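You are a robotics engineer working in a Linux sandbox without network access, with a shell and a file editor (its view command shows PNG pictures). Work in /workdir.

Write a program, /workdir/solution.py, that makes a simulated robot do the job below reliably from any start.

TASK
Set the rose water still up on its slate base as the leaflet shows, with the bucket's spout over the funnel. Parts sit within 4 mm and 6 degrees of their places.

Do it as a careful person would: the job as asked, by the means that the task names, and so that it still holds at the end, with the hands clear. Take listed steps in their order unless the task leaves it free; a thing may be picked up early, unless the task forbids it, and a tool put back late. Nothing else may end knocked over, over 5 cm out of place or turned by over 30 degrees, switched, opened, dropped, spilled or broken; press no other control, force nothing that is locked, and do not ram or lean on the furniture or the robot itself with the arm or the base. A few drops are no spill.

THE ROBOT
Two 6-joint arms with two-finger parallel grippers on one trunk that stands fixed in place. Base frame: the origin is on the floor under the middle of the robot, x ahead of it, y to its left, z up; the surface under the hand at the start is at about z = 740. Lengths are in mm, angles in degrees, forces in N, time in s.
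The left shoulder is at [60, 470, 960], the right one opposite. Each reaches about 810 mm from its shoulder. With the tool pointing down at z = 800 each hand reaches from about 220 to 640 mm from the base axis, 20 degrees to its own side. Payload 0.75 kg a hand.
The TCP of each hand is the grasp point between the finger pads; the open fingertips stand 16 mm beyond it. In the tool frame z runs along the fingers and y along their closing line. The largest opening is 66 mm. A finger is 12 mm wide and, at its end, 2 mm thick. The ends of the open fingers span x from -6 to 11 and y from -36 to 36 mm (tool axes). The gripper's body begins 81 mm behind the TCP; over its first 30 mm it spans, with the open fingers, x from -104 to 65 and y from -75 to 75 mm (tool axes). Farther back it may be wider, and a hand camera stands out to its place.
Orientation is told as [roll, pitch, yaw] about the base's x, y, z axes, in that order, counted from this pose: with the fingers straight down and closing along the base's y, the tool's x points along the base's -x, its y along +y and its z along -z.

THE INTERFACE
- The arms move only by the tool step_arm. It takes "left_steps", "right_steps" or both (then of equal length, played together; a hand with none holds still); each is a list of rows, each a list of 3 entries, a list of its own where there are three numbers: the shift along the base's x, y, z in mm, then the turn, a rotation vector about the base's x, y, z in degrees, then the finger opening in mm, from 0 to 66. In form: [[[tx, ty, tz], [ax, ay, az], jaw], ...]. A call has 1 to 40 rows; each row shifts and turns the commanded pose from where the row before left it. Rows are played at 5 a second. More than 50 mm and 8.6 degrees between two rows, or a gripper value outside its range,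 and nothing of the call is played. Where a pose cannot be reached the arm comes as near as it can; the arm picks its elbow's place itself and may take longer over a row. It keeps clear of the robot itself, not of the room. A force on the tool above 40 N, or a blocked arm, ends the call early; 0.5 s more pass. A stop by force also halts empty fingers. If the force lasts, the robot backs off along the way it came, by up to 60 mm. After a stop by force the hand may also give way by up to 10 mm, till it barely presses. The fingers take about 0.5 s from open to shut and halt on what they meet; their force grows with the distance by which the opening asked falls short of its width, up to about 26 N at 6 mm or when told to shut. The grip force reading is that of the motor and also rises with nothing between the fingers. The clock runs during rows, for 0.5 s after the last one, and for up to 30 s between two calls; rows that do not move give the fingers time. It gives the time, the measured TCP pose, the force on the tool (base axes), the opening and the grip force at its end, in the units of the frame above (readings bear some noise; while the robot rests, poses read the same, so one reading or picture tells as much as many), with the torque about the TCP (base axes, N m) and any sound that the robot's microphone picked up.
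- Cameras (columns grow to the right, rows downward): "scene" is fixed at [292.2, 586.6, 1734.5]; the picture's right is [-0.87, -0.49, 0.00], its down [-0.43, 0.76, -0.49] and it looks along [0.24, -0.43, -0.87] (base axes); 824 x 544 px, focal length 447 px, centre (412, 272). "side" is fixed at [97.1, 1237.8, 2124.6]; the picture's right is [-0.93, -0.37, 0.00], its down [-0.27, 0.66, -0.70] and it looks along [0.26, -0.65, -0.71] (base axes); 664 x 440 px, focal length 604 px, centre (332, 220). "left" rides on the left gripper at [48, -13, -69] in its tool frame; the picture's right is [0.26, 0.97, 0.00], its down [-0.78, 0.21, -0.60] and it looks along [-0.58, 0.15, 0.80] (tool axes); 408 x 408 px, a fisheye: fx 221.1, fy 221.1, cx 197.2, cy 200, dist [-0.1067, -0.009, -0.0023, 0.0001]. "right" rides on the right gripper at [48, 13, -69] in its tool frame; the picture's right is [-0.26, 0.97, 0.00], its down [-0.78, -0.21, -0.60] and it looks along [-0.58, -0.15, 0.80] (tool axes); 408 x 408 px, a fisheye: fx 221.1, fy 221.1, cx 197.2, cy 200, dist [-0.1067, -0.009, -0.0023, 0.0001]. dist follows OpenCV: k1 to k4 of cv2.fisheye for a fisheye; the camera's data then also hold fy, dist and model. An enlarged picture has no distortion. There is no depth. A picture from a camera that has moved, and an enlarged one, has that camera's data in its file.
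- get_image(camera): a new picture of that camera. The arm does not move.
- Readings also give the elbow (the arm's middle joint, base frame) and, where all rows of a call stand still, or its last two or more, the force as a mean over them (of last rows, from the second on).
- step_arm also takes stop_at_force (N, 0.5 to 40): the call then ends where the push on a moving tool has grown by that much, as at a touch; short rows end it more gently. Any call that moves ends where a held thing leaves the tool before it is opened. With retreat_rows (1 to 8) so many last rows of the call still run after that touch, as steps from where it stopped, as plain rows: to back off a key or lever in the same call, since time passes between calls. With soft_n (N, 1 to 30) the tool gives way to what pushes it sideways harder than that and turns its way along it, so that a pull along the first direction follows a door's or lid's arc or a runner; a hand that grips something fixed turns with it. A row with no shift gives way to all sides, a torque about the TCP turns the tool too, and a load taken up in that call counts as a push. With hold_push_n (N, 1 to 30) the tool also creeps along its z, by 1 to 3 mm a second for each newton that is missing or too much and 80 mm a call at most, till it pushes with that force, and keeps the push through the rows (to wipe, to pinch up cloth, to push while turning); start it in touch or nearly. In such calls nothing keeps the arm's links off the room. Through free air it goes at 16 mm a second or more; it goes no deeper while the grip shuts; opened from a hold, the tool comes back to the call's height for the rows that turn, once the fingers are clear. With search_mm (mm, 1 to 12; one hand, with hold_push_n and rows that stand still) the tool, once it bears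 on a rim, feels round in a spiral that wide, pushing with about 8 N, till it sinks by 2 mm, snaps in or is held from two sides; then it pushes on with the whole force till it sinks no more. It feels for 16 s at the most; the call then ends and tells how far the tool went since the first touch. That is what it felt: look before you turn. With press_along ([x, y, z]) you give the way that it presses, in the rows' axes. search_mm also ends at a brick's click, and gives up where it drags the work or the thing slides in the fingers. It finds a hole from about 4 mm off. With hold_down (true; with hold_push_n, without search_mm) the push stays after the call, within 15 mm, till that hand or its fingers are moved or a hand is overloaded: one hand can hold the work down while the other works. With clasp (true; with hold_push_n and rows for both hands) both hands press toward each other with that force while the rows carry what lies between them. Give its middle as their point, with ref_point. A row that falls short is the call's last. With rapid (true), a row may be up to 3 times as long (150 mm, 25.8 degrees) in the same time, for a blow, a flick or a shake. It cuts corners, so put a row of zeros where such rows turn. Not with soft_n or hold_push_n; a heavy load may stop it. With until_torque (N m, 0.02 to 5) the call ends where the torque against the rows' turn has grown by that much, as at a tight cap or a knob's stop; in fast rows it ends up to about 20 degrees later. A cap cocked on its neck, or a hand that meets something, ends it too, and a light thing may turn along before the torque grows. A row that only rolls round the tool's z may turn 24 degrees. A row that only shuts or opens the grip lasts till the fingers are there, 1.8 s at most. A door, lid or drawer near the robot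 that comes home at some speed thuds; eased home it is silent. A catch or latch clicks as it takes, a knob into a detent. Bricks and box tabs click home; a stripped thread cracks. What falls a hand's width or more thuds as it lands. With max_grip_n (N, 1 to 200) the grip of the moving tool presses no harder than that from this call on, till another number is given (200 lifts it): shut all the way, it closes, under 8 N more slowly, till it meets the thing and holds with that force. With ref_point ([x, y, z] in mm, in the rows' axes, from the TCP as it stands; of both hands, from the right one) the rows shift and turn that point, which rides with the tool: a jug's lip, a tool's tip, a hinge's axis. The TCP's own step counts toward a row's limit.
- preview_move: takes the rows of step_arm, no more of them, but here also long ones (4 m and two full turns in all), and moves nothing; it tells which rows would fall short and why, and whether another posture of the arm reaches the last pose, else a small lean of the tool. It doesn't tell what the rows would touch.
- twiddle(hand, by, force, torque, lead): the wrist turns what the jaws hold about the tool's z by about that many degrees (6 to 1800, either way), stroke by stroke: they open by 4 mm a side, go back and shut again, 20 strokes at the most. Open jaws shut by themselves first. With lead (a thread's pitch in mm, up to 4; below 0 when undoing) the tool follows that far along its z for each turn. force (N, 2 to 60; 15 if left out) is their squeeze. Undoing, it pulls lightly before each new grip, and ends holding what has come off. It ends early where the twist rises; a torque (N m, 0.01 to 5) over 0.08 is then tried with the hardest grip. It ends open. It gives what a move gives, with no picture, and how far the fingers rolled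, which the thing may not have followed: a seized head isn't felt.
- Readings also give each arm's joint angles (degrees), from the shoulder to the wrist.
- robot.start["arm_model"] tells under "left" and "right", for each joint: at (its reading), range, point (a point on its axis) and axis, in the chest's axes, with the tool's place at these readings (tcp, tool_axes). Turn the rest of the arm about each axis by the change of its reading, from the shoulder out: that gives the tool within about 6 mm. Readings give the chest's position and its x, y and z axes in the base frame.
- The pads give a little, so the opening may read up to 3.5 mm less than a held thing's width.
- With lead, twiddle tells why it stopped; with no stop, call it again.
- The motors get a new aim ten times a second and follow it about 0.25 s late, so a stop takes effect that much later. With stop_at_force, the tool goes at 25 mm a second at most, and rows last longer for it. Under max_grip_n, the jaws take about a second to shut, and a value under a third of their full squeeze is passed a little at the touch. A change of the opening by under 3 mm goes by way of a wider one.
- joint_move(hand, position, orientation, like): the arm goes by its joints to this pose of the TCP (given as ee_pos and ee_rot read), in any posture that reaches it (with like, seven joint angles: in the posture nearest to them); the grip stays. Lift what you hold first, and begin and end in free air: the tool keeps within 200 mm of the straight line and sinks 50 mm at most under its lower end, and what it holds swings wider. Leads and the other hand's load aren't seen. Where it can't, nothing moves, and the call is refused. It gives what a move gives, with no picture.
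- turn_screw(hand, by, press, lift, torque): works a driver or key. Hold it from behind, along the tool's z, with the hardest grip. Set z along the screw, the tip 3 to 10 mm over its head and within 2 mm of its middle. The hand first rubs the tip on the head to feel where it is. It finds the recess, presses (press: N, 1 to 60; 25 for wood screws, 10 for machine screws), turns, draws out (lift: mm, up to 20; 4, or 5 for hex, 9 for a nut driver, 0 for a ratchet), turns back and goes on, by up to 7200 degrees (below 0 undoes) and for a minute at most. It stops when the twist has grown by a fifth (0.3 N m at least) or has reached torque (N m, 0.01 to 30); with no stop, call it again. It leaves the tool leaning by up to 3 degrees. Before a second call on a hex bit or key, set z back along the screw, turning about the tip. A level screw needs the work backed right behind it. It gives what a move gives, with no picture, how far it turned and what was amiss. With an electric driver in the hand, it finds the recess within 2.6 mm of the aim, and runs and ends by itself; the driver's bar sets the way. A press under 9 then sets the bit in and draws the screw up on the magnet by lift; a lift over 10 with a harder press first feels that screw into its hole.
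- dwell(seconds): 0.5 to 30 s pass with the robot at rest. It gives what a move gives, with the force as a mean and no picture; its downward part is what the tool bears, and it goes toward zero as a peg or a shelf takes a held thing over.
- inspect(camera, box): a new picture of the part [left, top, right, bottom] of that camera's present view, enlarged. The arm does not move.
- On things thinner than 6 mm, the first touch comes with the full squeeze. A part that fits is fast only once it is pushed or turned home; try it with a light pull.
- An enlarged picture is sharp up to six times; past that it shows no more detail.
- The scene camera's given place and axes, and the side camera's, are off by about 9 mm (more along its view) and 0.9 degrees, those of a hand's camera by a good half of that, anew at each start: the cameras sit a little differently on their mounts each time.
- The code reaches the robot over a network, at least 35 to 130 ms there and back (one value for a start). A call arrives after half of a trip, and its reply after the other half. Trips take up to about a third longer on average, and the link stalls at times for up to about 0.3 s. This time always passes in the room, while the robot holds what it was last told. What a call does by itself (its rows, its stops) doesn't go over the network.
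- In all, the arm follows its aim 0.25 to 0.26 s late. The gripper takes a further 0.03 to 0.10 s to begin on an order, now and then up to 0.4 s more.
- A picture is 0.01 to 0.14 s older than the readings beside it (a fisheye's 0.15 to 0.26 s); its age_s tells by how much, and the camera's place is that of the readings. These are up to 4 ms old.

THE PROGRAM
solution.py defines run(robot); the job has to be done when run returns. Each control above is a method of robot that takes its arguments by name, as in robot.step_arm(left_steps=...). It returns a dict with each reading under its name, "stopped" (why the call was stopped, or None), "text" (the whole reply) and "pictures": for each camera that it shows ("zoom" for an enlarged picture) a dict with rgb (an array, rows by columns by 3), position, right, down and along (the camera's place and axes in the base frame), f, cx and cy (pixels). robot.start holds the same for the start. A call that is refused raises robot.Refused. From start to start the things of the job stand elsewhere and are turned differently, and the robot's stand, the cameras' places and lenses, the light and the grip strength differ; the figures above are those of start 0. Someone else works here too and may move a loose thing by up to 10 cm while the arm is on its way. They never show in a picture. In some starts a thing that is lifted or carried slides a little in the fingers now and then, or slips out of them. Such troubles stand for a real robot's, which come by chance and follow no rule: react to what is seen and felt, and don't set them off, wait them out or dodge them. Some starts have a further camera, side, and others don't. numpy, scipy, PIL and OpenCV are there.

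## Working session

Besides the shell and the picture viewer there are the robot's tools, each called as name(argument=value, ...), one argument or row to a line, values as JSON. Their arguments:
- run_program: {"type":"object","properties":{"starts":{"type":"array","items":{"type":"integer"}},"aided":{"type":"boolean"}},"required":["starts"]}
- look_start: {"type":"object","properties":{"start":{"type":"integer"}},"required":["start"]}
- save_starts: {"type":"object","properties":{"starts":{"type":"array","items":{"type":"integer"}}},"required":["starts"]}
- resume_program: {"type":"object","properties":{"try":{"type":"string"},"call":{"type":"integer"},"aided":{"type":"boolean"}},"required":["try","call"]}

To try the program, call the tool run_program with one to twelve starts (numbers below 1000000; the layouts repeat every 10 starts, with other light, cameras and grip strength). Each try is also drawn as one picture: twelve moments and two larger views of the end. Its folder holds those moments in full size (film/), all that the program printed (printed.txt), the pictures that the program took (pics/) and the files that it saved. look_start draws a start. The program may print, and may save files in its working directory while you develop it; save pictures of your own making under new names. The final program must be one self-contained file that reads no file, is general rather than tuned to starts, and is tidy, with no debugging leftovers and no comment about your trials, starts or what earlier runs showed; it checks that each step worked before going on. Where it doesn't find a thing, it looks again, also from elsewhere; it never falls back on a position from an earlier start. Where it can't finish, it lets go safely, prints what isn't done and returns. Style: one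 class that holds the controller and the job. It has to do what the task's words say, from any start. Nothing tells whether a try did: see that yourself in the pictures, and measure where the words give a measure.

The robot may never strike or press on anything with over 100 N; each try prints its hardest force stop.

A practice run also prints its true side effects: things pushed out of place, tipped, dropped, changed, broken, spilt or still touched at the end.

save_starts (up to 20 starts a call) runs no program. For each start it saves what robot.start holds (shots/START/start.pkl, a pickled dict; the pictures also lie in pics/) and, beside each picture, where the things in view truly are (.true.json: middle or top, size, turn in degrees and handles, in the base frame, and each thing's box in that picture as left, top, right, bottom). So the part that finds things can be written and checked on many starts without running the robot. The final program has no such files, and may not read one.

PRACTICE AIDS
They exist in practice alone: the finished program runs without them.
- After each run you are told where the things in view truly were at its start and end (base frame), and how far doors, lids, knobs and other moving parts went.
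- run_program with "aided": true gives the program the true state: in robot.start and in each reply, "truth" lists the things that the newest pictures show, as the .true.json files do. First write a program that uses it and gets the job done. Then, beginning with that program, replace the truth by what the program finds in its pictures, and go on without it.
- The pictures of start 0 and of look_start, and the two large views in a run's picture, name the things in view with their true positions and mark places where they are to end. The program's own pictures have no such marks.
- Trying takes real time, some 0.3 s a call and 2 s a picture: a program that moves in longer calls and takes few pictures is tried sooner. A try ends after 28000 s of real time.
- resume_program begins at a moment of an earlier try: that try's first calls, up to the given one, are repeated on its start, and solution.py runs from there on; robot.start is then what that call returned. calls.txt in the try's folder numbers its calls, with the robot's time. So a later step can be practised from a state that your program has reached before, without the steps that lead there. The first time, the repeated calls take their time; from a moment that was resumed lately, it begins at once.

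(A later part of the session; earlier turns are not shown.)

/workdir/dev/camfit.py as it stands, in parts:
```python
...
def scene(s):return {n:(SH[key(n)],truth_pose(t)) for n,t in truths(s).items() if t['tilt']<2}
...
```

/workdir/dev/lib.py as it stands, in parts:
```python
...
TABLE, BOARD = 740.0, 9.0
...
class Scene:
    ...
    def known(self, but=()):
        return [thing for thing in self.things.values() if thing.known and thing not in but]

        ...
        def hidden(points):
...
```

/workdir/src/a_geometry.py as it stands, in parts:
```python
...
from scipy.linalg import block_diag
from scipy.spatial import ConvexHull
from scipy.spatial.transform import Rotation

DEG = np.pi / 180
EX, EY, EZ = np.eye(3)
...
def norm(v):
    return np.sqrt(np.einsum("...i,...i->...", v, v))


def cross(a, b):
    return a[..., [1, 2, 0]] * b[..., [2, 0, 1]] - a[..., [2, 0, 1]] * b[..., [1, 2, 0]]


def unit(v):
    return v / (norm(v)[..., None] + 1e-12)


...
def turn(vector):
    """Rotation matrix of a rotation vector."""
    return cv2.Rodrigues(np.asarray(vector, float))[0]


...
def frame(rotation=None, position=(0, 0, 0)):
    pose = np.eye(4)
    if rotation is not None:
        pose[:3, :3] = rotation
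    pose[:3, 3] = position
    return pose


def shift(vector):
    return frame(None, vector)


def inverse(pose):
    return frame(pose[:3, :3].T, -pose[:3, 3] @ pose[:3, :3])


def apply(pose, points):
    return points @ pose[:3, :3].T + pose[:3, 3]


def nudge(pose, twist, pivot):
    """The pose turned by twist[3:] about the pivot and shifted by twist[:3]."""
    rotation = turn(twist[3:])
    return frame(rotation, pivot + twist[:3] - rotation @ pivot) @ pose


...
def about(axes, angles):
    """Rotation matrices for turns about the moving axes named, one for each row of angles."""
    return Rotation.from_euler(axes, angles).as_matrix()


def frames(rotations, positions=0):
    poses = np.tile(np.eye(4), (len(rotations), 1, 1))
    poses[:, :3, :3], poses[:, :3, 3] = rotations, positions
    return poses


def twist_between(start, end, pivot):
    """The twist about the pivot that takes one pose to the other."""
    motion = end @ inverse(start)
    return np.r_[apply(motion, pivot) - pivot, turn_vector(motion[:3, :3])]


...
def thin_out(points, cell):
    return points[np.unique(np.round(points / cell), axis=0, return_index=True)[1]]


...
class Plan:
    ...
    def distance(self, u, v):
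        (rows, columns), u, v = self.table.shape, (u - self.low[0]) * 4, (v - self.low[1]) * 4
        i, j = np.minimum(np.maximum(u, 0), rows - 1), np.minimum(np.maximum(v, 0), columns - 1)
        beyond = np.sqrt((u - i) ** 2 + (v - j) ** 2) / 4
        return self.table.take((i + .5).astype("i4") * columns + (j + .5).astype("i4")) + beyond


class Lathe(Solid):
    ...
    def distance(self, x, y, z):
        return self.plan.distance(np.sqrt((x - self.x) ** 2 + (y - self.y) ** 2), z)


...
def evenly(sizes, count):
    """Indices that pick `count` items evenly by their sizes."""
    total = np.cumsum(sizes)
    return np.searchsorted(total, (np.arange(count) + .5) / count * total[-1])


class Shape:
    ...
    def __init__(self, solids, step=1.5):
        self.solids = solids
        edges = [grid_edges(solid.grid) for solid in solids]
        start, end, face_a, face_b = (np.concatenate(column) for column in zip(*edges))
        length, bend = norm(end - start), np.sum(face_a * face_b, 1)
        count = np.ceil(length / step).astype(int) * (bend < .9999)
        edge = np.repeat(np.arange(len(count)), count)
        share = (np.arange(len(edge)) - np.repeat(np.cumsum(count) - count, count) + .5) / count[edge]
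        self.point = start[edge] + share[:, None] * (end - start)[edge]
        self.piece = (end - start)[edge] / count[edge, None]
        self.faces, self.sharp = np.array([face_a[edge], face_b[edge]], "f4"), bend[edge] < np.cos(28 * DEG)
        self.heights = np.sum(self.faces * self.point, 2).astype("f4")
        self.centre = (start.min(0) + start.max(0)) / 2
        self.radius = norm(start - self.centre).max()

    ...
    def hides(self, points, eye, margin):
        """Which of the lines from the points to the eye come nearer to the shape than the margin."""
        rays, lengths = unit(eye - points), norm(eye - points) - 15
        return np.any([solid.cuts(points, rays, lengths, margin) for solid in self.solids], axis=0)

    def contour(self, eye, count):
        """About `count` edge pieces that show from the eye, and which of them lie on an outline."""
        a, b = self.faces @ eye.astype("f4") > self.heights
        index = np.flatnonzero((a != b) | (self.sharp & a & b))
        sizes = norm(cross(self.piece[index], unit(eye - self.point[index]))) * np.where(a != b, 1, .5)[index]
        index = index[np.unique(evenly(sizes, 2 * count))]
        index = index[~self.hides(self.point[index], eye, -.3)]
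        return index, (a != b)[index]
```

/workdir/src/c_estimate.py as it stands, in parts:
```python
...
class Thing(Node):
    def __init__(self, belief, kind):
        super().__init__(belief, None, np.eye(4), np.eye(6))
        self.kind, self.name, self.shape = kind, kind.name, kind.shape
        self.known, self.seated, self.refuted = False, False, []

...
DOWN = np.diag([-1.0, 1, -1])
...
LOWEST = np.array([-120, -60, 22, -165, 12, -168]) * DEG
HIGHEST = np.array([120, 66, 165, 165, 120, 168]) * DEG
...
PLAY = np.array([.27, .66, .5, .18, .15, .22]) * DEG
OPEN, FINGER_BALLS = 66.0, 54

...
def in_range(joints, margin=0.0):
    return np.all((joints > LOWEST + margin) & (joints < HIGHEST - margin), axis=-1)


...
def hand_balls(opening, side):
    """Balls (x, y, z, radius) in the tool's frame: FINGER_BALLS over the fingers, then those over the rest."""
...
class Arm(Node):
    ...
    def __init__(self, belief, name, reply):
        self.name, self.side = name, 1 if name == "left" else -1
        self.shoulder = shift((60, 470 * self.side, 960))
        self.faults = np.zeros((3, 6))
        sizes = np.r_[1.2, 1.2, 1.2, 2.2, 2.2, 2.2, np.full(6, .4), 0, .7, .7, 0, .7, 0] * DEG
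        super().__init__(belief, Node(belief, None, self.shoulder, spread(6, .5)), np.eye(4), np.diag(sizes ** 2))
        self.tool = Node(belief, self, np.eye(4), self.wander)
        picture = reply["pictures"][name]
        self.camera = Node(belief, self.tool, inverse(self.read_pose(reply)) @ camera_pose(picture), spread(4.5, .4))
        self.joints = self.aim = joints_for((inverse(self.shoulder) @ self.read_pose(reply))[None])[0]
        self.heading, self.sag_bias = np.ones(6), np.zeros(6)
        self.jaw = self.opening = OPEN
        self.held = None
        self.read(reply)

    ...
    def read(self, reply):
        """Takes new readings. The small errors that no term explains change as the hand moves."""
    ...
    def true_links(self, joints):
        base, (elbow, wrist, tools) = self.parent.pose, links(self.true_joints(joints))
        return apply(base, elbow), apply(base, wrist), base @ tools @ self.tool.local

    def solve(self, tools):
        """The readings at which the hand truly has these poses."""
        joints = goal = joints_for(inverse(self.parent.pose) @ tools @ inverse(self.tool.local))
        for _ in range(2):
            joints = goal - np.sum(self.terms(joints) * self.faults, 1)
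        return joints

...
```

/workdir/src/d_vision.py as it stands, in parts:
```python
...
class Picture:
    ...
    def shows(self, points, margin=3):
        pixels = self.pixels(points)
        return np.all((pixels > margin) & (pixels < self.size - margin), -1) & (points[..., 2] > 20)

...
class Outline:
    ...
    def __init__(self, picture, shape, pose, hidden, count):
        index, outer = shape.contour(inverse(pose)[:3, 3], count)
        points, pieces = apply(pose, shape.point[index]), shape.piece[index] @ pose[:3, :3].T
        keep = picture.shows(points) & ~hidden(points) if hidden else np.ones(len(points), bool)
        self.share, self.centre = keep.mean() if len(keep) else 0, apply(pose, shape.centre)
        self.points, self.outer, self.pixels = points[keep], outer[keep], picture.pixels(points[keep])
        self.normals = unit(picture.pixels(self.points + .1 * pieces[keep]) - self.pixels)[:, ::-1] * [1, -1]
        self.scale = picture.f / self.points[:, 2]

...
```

View /workdir/view/a.png

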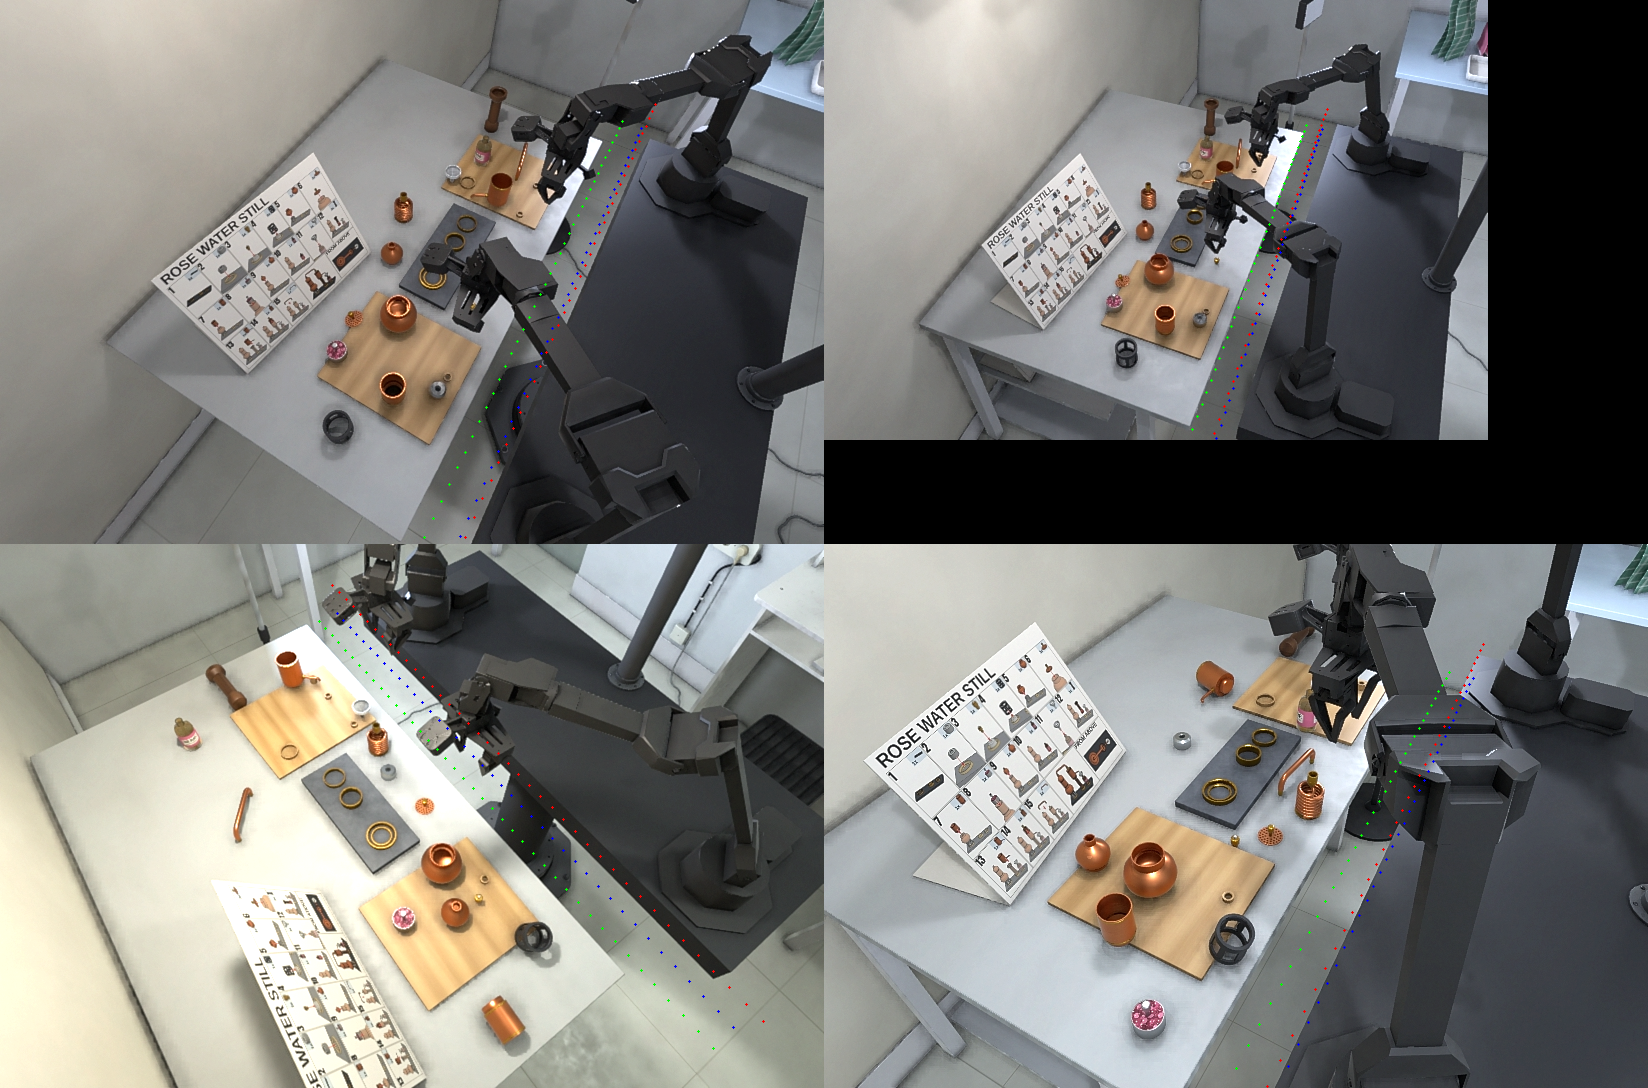

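```bash
cd /workdir; cat > src/f_plan.py <<'E'


# -------------------------------------------------------------------- planning

AZIMUTHS = 24
SPINS = frames(about("Z", np.arange(AZIMUTHS)[:, None] * 2 * np.pi / AZIMUTHS))
FAR, LIFT, BACK = 30.0, 32.0, 45.0
STRIDE = np.array([500, 500, 400, 120, 200, 80])
PLATFORM_EDGE, PLATFORM_TOP, ROOM_SIDE = 200, 850, 780


class Grip:
    """A way to pinch a thing: the hand's poses in the thing's frame, one for each side it may come from."""

    def __init__(self, kind, number, beyond, tilt):
        self.site, self.width = kind.grips[number]
        self.tilt, self.opening = tilt, min(OPEN, round(self.width + 16))
        self.tools = self.site @ SPINS @ frame(turn(-EY * tilt) @ DOWN) @ shift((-2.7, 0, beyond - 16))
        self.cost = 1.2 * number + .3 * (8 - beyond)
        tools = self.tools if kind.keyed else self.tools[:1]
        self.free = np.ones(AZIMUTHS, bool)
        for opening, back, gap in ((self.width + 3, 0, .2), (self.opening, 0, 2), (self.opening, 12, 2)):
            balls = hand_balls(opening, 0)
            centres = (balls[:, :3] - back * EZ) @ tools[:, :3, :3].transpose(0, 2, 1) + tools[:, None, :3, 3]
            gaps = kind.shape.distance(centres.reshape(-1, 3)).reshape(len(tools), -1) - balls[:, 3]
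            self.free &= (gaps[:, :FINGER_BALLS].min(1) > gap) & (gaps[:, FINGER_BALLS:].min(1) > 5)


@lru_cache(2)
def grips_for(kind):
    grips = [Grip(kind, number, beyond, tilt * DEG) for number in range(len(kind.grips)) for beyond in (8, 4)
             for tilt in range(-180, 180, 15)]
    return [grip for grip in grips if grip.free.any()]


class Planner:
    """Chooses grips, places and ways that keep clear of all that the scene holds."""

    def __init__(self, scene):
        self.scene, self.floor = scene, TABLE + 150
        self.chance = np.random.default_rng(0)

    def gaps(self, centres, radii, but):
        """How far each ball is from the nearest thing, up to FAR."""
        x, y, z = centres.transpose(2, 0, 1)
        gaps = np.min([z - self.floor, np.maximum(x - PLATFORM_EDGE, z - PLATFORM_TOP), ROOM_SIDE - np.abs(y)], 0)
        gaps, radii = np.minimum(gaps - radii, FAR), np.broadcast_to(radii, gaps.shape)
        for thing in self.scene.known(but):
            near = np.nonzero(norm(centres - thing.centre) - radii < thing.shape.radius + FAR)
            points = apply(inverse(thing.pose), centres[near])
            close = norm(np.maximum(np.abs(points - thing.shape.centre) - thing.shape.half, 0)) - radii[near] < FAR
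            if close.any():
                near, doubt = tuple(index[close] for index in near), 2 * max(0, thing.kind.rough - 1)
                gaps[near] = np.minimum(gaps[near], thing.shape.distance(points[close]) - radii[near] - doubt)
        return gaps

    def room(self, arm, joints, opening, but=()):
        """For each posture, by how much the arm is farther from things and from itself than it must be."""
        centres, radii = arm.balls(joints, opening)
        margins = np.r_[np.full(FINGER_BALLS, 2.0), np.full(len(radii) - FINGER_BALLS - ARM_BALLS, 7), [15] * ARM_BALLS]
        hand, own = slice(FINGER_BALLS - 6, -ARM_BALLS - 3), slice(1 - ARM_BALLS, None)
        apart = norm(centres[:, hand, None] - centres[:, None, own]) - radii[hand, None] - radii[own]
        return np.where(apart.min((1, 2)) > -6, self.gaps(centres, radii + margins, but).min(1), -FAR)

    def rate(self, arm, tools, opening, thing, lift):
        """How well the hand can get to each pose along its fingers, and lift from it; -inf if it cannot."""
        poses = [tools, tools @ shift(-EZ * BACK), shift(EZ * lift) @ tools, tools @ shift(-EZ * BACK / 2)]
        joints = arm.solve(np.concatenate(poses)).reshape(len(poses), -1, 6)
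        spare = np.minimum(joints - LOWEST, HIGHEST - joints).min((0, 2)) / DEG
        left = np.flatnonzero((spare > 1) & (np.abs(joints - joints[0]).max((0, 2)) < 40 * DEG))
        room, scores = np.full(len(tools), 6.0), np.full(len(tools), -np.inf)
        for postures in joints:
            if len(left):
                room[left] = np.minimum(room[left], self.room(arm, postures[left], opening, [thing]))
                left = left[room[left] > 0]
        scores[left] = room[left] + .3 * np.minimum(spare[left], 12) - np.abs(joints[0, left, 3]) \
            - .5 * np.abs(joints[0, left, 5]) - .08 * np.maximum(0, 30 - joints[0, left, 4] / DEG)
        return scores

    def rate_grips(self, arm, thing, pose, lift, wanted):
        """The same for each grip, by rows, from each side, on the thing at a pose."""
        grips = grips_for(thing.kind)
        tools, scores = pose @ np.array([grip.tools for grip in grips]), np.full((len(grips), AZIMUTHS), -np.inf)
        for opening in {grip.opening for grip in grips}:
            some = wanted & np.array([grip.free & (grip.opening == opening) for grip in grips])
            if some.any():
                scores[some] = self.rate(arm, tools[some], opening, thing, lift)
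        weight = cross(apply(pose, thing.shape.centre) - apply(pose, np.array([g.site[:3, 3] for g in grips])), EZ)
        return scores - .08 * np.abs(np.sum(weight[:, None] * tools[..., :3, 1], -1))

    def deliveries(self, arm, thing, goals, lift, wanted):
        """For each grip and side, how well it serves to bring the thing to one of the goals."""
        keyed = thing.kind.keyed
        wanted = wanted if keyed else wanted.any(1, keepdims=True)
        scores = np.max([self.rate_grips(arm, thing, goal, lift, wanted) for goal in goals], 0)
        return scores if keyed else scores.max(1, keepdims=True)

    def choose_grip(self, thing, pose, goals, lift):
        """The best (score, arm, grip, hand pose) for taking the thing from a pose to one of the goals."""
        grips, best = grips_for(thing.kind), None
        if not thing.kind.keyed:
            pose = pose @ frame(turn(EZ * np.arctan2(pose[2, 1], pose[2, 0])))
        for arm in self.scene.arms:
            scores = self.rate_grips(arm, thing, pose, LIFT, True) - [[grip.cost] for grip in grips]
            scores += self.deliveries(arm, thing, goals, lift, np.isfinite(scores))
            tools = pose @ np.array([grip.tools for grip in grips])
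            for tool in thing.failed:
                scores -= 4 * (np.einsum("...ij,ij", tools[..., :3, :3], tool[:3, :3]) > 2.75)
            scores -= np.abs(np.array([grip.tools[:, 2, 0] for grip in grips]) + .45)
            row, side = np.unravel_index(np.argmax(scores), scores.shape)
            if scores[row, side] > (best[0] if best else -np.inf):
                best = scores[row, side], arm, grips[row], tools[row, side]
        return best

    def choose_turn(self, arm, goals, lift):
        """The best of the goals, turned as they may be, for the thing as it now lies in the hand."""
        thing = arm.held
        goals = np.array(goals) if thing.kind.keyed else np.concatenate([goal @ SPINS for goal in goals])
        tools = goals @ inverse(thing.local)
        scores = self.rate(arm, tools, arm.grip.opening, thing, lift)
        scores -= .002 * norm(STRIDE * (arm.solve(tools) - arm.joints))
        return goals[np.argmax(scores)] if np.isfinite(scores.max()) else None

    def stopovers(self, thing):
        """Poses upright on free table from which one grip takes the thing to its seat, the roomiest first."""
        places = np.stack(np.meshgrid(np.arange(370, 661, 20), np.arange(-400, 401, 20), [TABLE + 20]), -1).reshape(-1, 3)
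        others = np.vstack([apply(other.pose, other.kind.skin) for other in self.scene.known([thing])])
        free = cdist(places[:, :2], others[:, :2]).min(1) - norm(thing.shape.half[:2]) * (1 if thing.kind.keyed else .7)
        free[self.scene.ground(places) > TABLE] = -1
        worth = np.minimum(free, 50) - .15 * norm(places[:, :2] - [450, 0])
        for _ in range(12):
            best = np.argmax(np.where(free > 10, worth, -np.inf))
            if free[best] <= 10:
                return
            free[norm(places - places[best]) < 45] = -1
            for pose in shift(places[best] - 20 * EZ) @ SPINS[:AZIMUTHS // max(thing.kind.fold, 1):3 if thing.kind.keyed else 99]:
                onward = self.choose_grip(thing, pose, self.scene.seats(thing), thing.kind.depth + 20)
                if onward:
                    yield onward[0], pose

    def plan(self, thing):
        """(arm, grip, hand pose, stopover): how to take the thing to its seat, or else to a stopover."""
        direct = self.choose_grip(thing, thing.pose, self.scene.seats(thing), thing.kind.depth + 20)
        if direct:
            return *direct[1:], None
        found = []
        for score, pose in self.stopovers(thing):
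            first = self.choose_grip(thing, thing.pose, [pose], LIFT)
            if first:
                found.append((score + first[0] - .3 * len(found), *first[1:], pose))
            if len(found) >= 5:
                break
        return max(found, key=lambda one: one[0])[1:] if found else None

    def way_room(self, arm, joints, opening):
        """The room on a way: for the arm, for what it holds, and from the other arm."""
        room, (centres, radii) = self.room(arm, joints, opening, [arm.held]), arm.balls(joints, opening)
        centres, radii = centres[:, FINGER_BALLS - 12:], radii[FINGER_BALLS - 12:]
        if arm.held:
            tools, points = arm.true_links(joints)[2], apply(arm.held.local, thin_out(arm.held.kind.skin, 16))
            load = points @ tools[:, :3, :3].transpose(0, 2, 1) + tools[:, None, :3, 3]
            room = np.minimum(room, self.gaps(load, 8.0, [arm.held]).min(1))
            centres, radii = np.concatenate([centres, load], 1), np.r_[radii, np.full(len(points), 8)]
        other = self.scene.other(arm)
        theirs, sizes = other.balls(other.joints[None], OPEN)
        apart = (cdist(centres.reshape(-1, 3), theirs[0]) - sizes).min(1).reshape(len(joints), -1) - radii
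        return np.minimum(room, apart.min(1) - 25)

    def route(self, arm, goal, opening):
        """Postures that lead the arm to a posture by straight joint moves, or None."""
        ends = np.array([arm.joints, goal])
        tools, slack = arm.true_links(ends)[2], self.way_room(arm, ends, opening) - 1
        whole = twist_between(*tools, tools[0, :3, 3])
        poses = [shift(EZ * lift) @ nudge(tools[0], share * whole, tools[0, :3, 3]) @ shift(-EZ * back)
                 for share in (0, .33, .67, 1) for lift, back in ((0, 50), (50, 0), (60, 60), (130, 0), (210, 0))]
        random = ends[0] + self.chance.uniform(-.1, 1.1, (60, 1)) * (ends[1] - ends[0]) \
            + self.chance.normal((0, -.35, 0, 0, .2, 0), (.2, .2, .25, .2, .3, .3), (60, 6))
        nodes = np.vstack([arm.solve(np.array(poses)), random])
        nodes = nodes[in_range(nodes)]
        nodes = np.vstack([ends, nodes[self.way_room(arm, nodes, opening) > 8]])

        def lean(joints):
            return np.arccos(np.clip(arm.true_links(joints)[2][:, 2, :3] @ arm.held.local[:3, 2], -1, 1))

        def is_free(a, b):
            joints = np.linspace(nodes[a], nodes[b], int(lengths[a, b] / 14) + 3)
            need = np.minimum(np.min(slack + .12 * cdist(joints * STRIDE, ends * STRIDE), 1), 14)
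            return np.all(self.way_room(arm, joints, opening) > need) and not (
                arm.held and lean(joints).max() > lean(ends).max() + 35 * DEG)

        lengths, proven = cdist(nodes * STRIDE, nodes * STRIDE) + 30, set()
        for _ in range(300):
            before, path = dijkstra(lengths, indices=0, return_predecessors=True)[1], [1]
            while path[0] > 0:
                path.insert(0, before[path[0]])
            if path[0] < 0:
                break
            for a, b in zip(path, path[1:]):
                if (a, b) not in proven and not is_free(a, b):
                    lengths[a, b] = lengths[b, a] = 0
                    break
                proven.add((a, b))
            else:
                return nodes[path]
        return None
E
python - <<'E'
import re
p='/workdir/src/a_geometry.py';s=open(p).read()
s=s.replace("from scipy.spatial import ConvexHull\n","from scipy.sparse.csgraph import dijkstra\nfrom scipy.spatial import ConvexHull\nfrom scipy.spatial.distance import cdist\n")
s=s.replace("""        self.centre = (start.min(0) + start.max(0)) / 2
        self.radius""","""        self.centre, self.half = (start.min(0) + start.max(0)) / 2, np.ptp(start, axis=0) / 2
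        self.radius""")
s=s.replace('''    def contour(self, eye, count):
        """About `count` edge pieces that show from the eye, and which of them lie on an outline."""
        a, b = self.faces @ eye.astype("f4") > self.heights
        index = np.flatnonzero((a != b) | (self.sharp & a & b))
        sizes = norm(cross(self.piece[index], unit(eye - self.point[index]))) * np.where(a != b, 1, .5)[index]
        index = index[np.unique(evenly(sizes, 2 * count))]
        index = index[~self.hides(self.point[index], eye, -.3)]
        return index, (a != b)[index]''','''    def contour(self, eye, count, wanted=None):
        """About `count` wanted edge pieces that show from the eye, which lie on an outline, and the share wanted."""
        a, b = self.faces @ eye.astype("f4") > self.heights
        index = np.flatnonzero((a != b) | (self.sharp & a & b))
        sizes = norm(cross(self.piece[index], unit(eye - self.point[index]))) * np.where(a != b, 1, .5)[index]
        kept = sizes * wanted(self.point[index]) if wanted else sizes
        index = index[np.unique(evenly(kept, 2 * count))]
        index = index[~self.hides(self.point[index], eye, -.3)]
        return index, (a != b)[index], kept.sum() / sizes.sum()''')
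open(p,'w').write(s)
p='/workdir/src/d_vision.py';s=open(p).read()
s=s.replace('''        index, outer = shape.contour(inverse(pose)[:3, 3], count)
        points, pieces = apply(pose, shape.point[index]), shape.piece[index] @ pose[:3, :3].T
        keep = picture.shows(points) & ~hidden(points) if hidden else np.ones(len(points), bool)
        self.share, self.centre = keep.mean() if len(keep) else 0, apply(pose, shape.centre)''','''        index, outer, share = shape.contour(inverse(pose)[:3, 3], count,
                                            hidden and (lambda points: picture.shows(apply(pose, points))))
        points, pieces = apply(pose, shape.point[index]), shape.piece[index] @ pose[:3, :3].T
        keep = ~hidden(points) if hidden and len(points) else np.ones(len(points), bool)
        self.share, self.centre = share * keep.sum() / max(len(keep), 1), apply(pose, shape.centre)''')
open(p,'w').write(s)
p='/workdir/src/c_estimate.py';s=open(p).read()
s=s.replace("OPEN, FINGER_BALLS = 66.0, 54","OPEN, FINGER_BALLS, ARM_BALLS = 66.0, 54, 11")
s=s.replace("self.known, self.seated, self.refuted = False, False, []","self.known, self.seated, self.refuted, self.failed = False, False, [], []")
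s=s.replace('''        self.heading, self.sag_bias = np.ones(6), np.zeros(6)
        self.jaw = self.opening = OPEN
        self.held = None''','''        self.sag_bias, self.adrift = np.zeros(6), True
        self.jaw = self.opening = OPEN
        self.held = self.grip = None''')
open(p,'w').write(s)
E
sed -n '/^def box_of/,/^def /p;/^def proj/,/^def /p' dev/kin.py
```

```text
def proj(p,X,C=None):
    C=cam_T(p) if C is None else C
    x=(np.asarray(X,float)-C[:3,3])@C[:3,:3]
    if p.get('model')=='fisheye':
        r=np.hypot(x[...,0],x[...,1])+1e-9;t=np.arctan2(r,x[...,2]);k=p['dist'];t2=t*t
        s=t*(1+t2*(k[0]+t2*(k[1]+t2*(k[2]+t2*k[3]))))/r
    else: s=1/x[...,2]
    return np.stack([p['f']*x[...,0]*s+p['cx'],p.get('fy',p['f'])*x[...,1]*s+p['cy']],-1)
def box_of(p,c,r,C=None):
def box_of(p,c,r,C=None):
    u=proj(p,np.array(c)+r*np.vstack([np.eye(3),-np.eye(3)]),C);H,W=p['rgb'].shape[:2]
    return [max(0,u[:,0].min()),max(0,u[:,1].min()),min(W,u[:,0].max()),min(H,u[:,1].max())]
```

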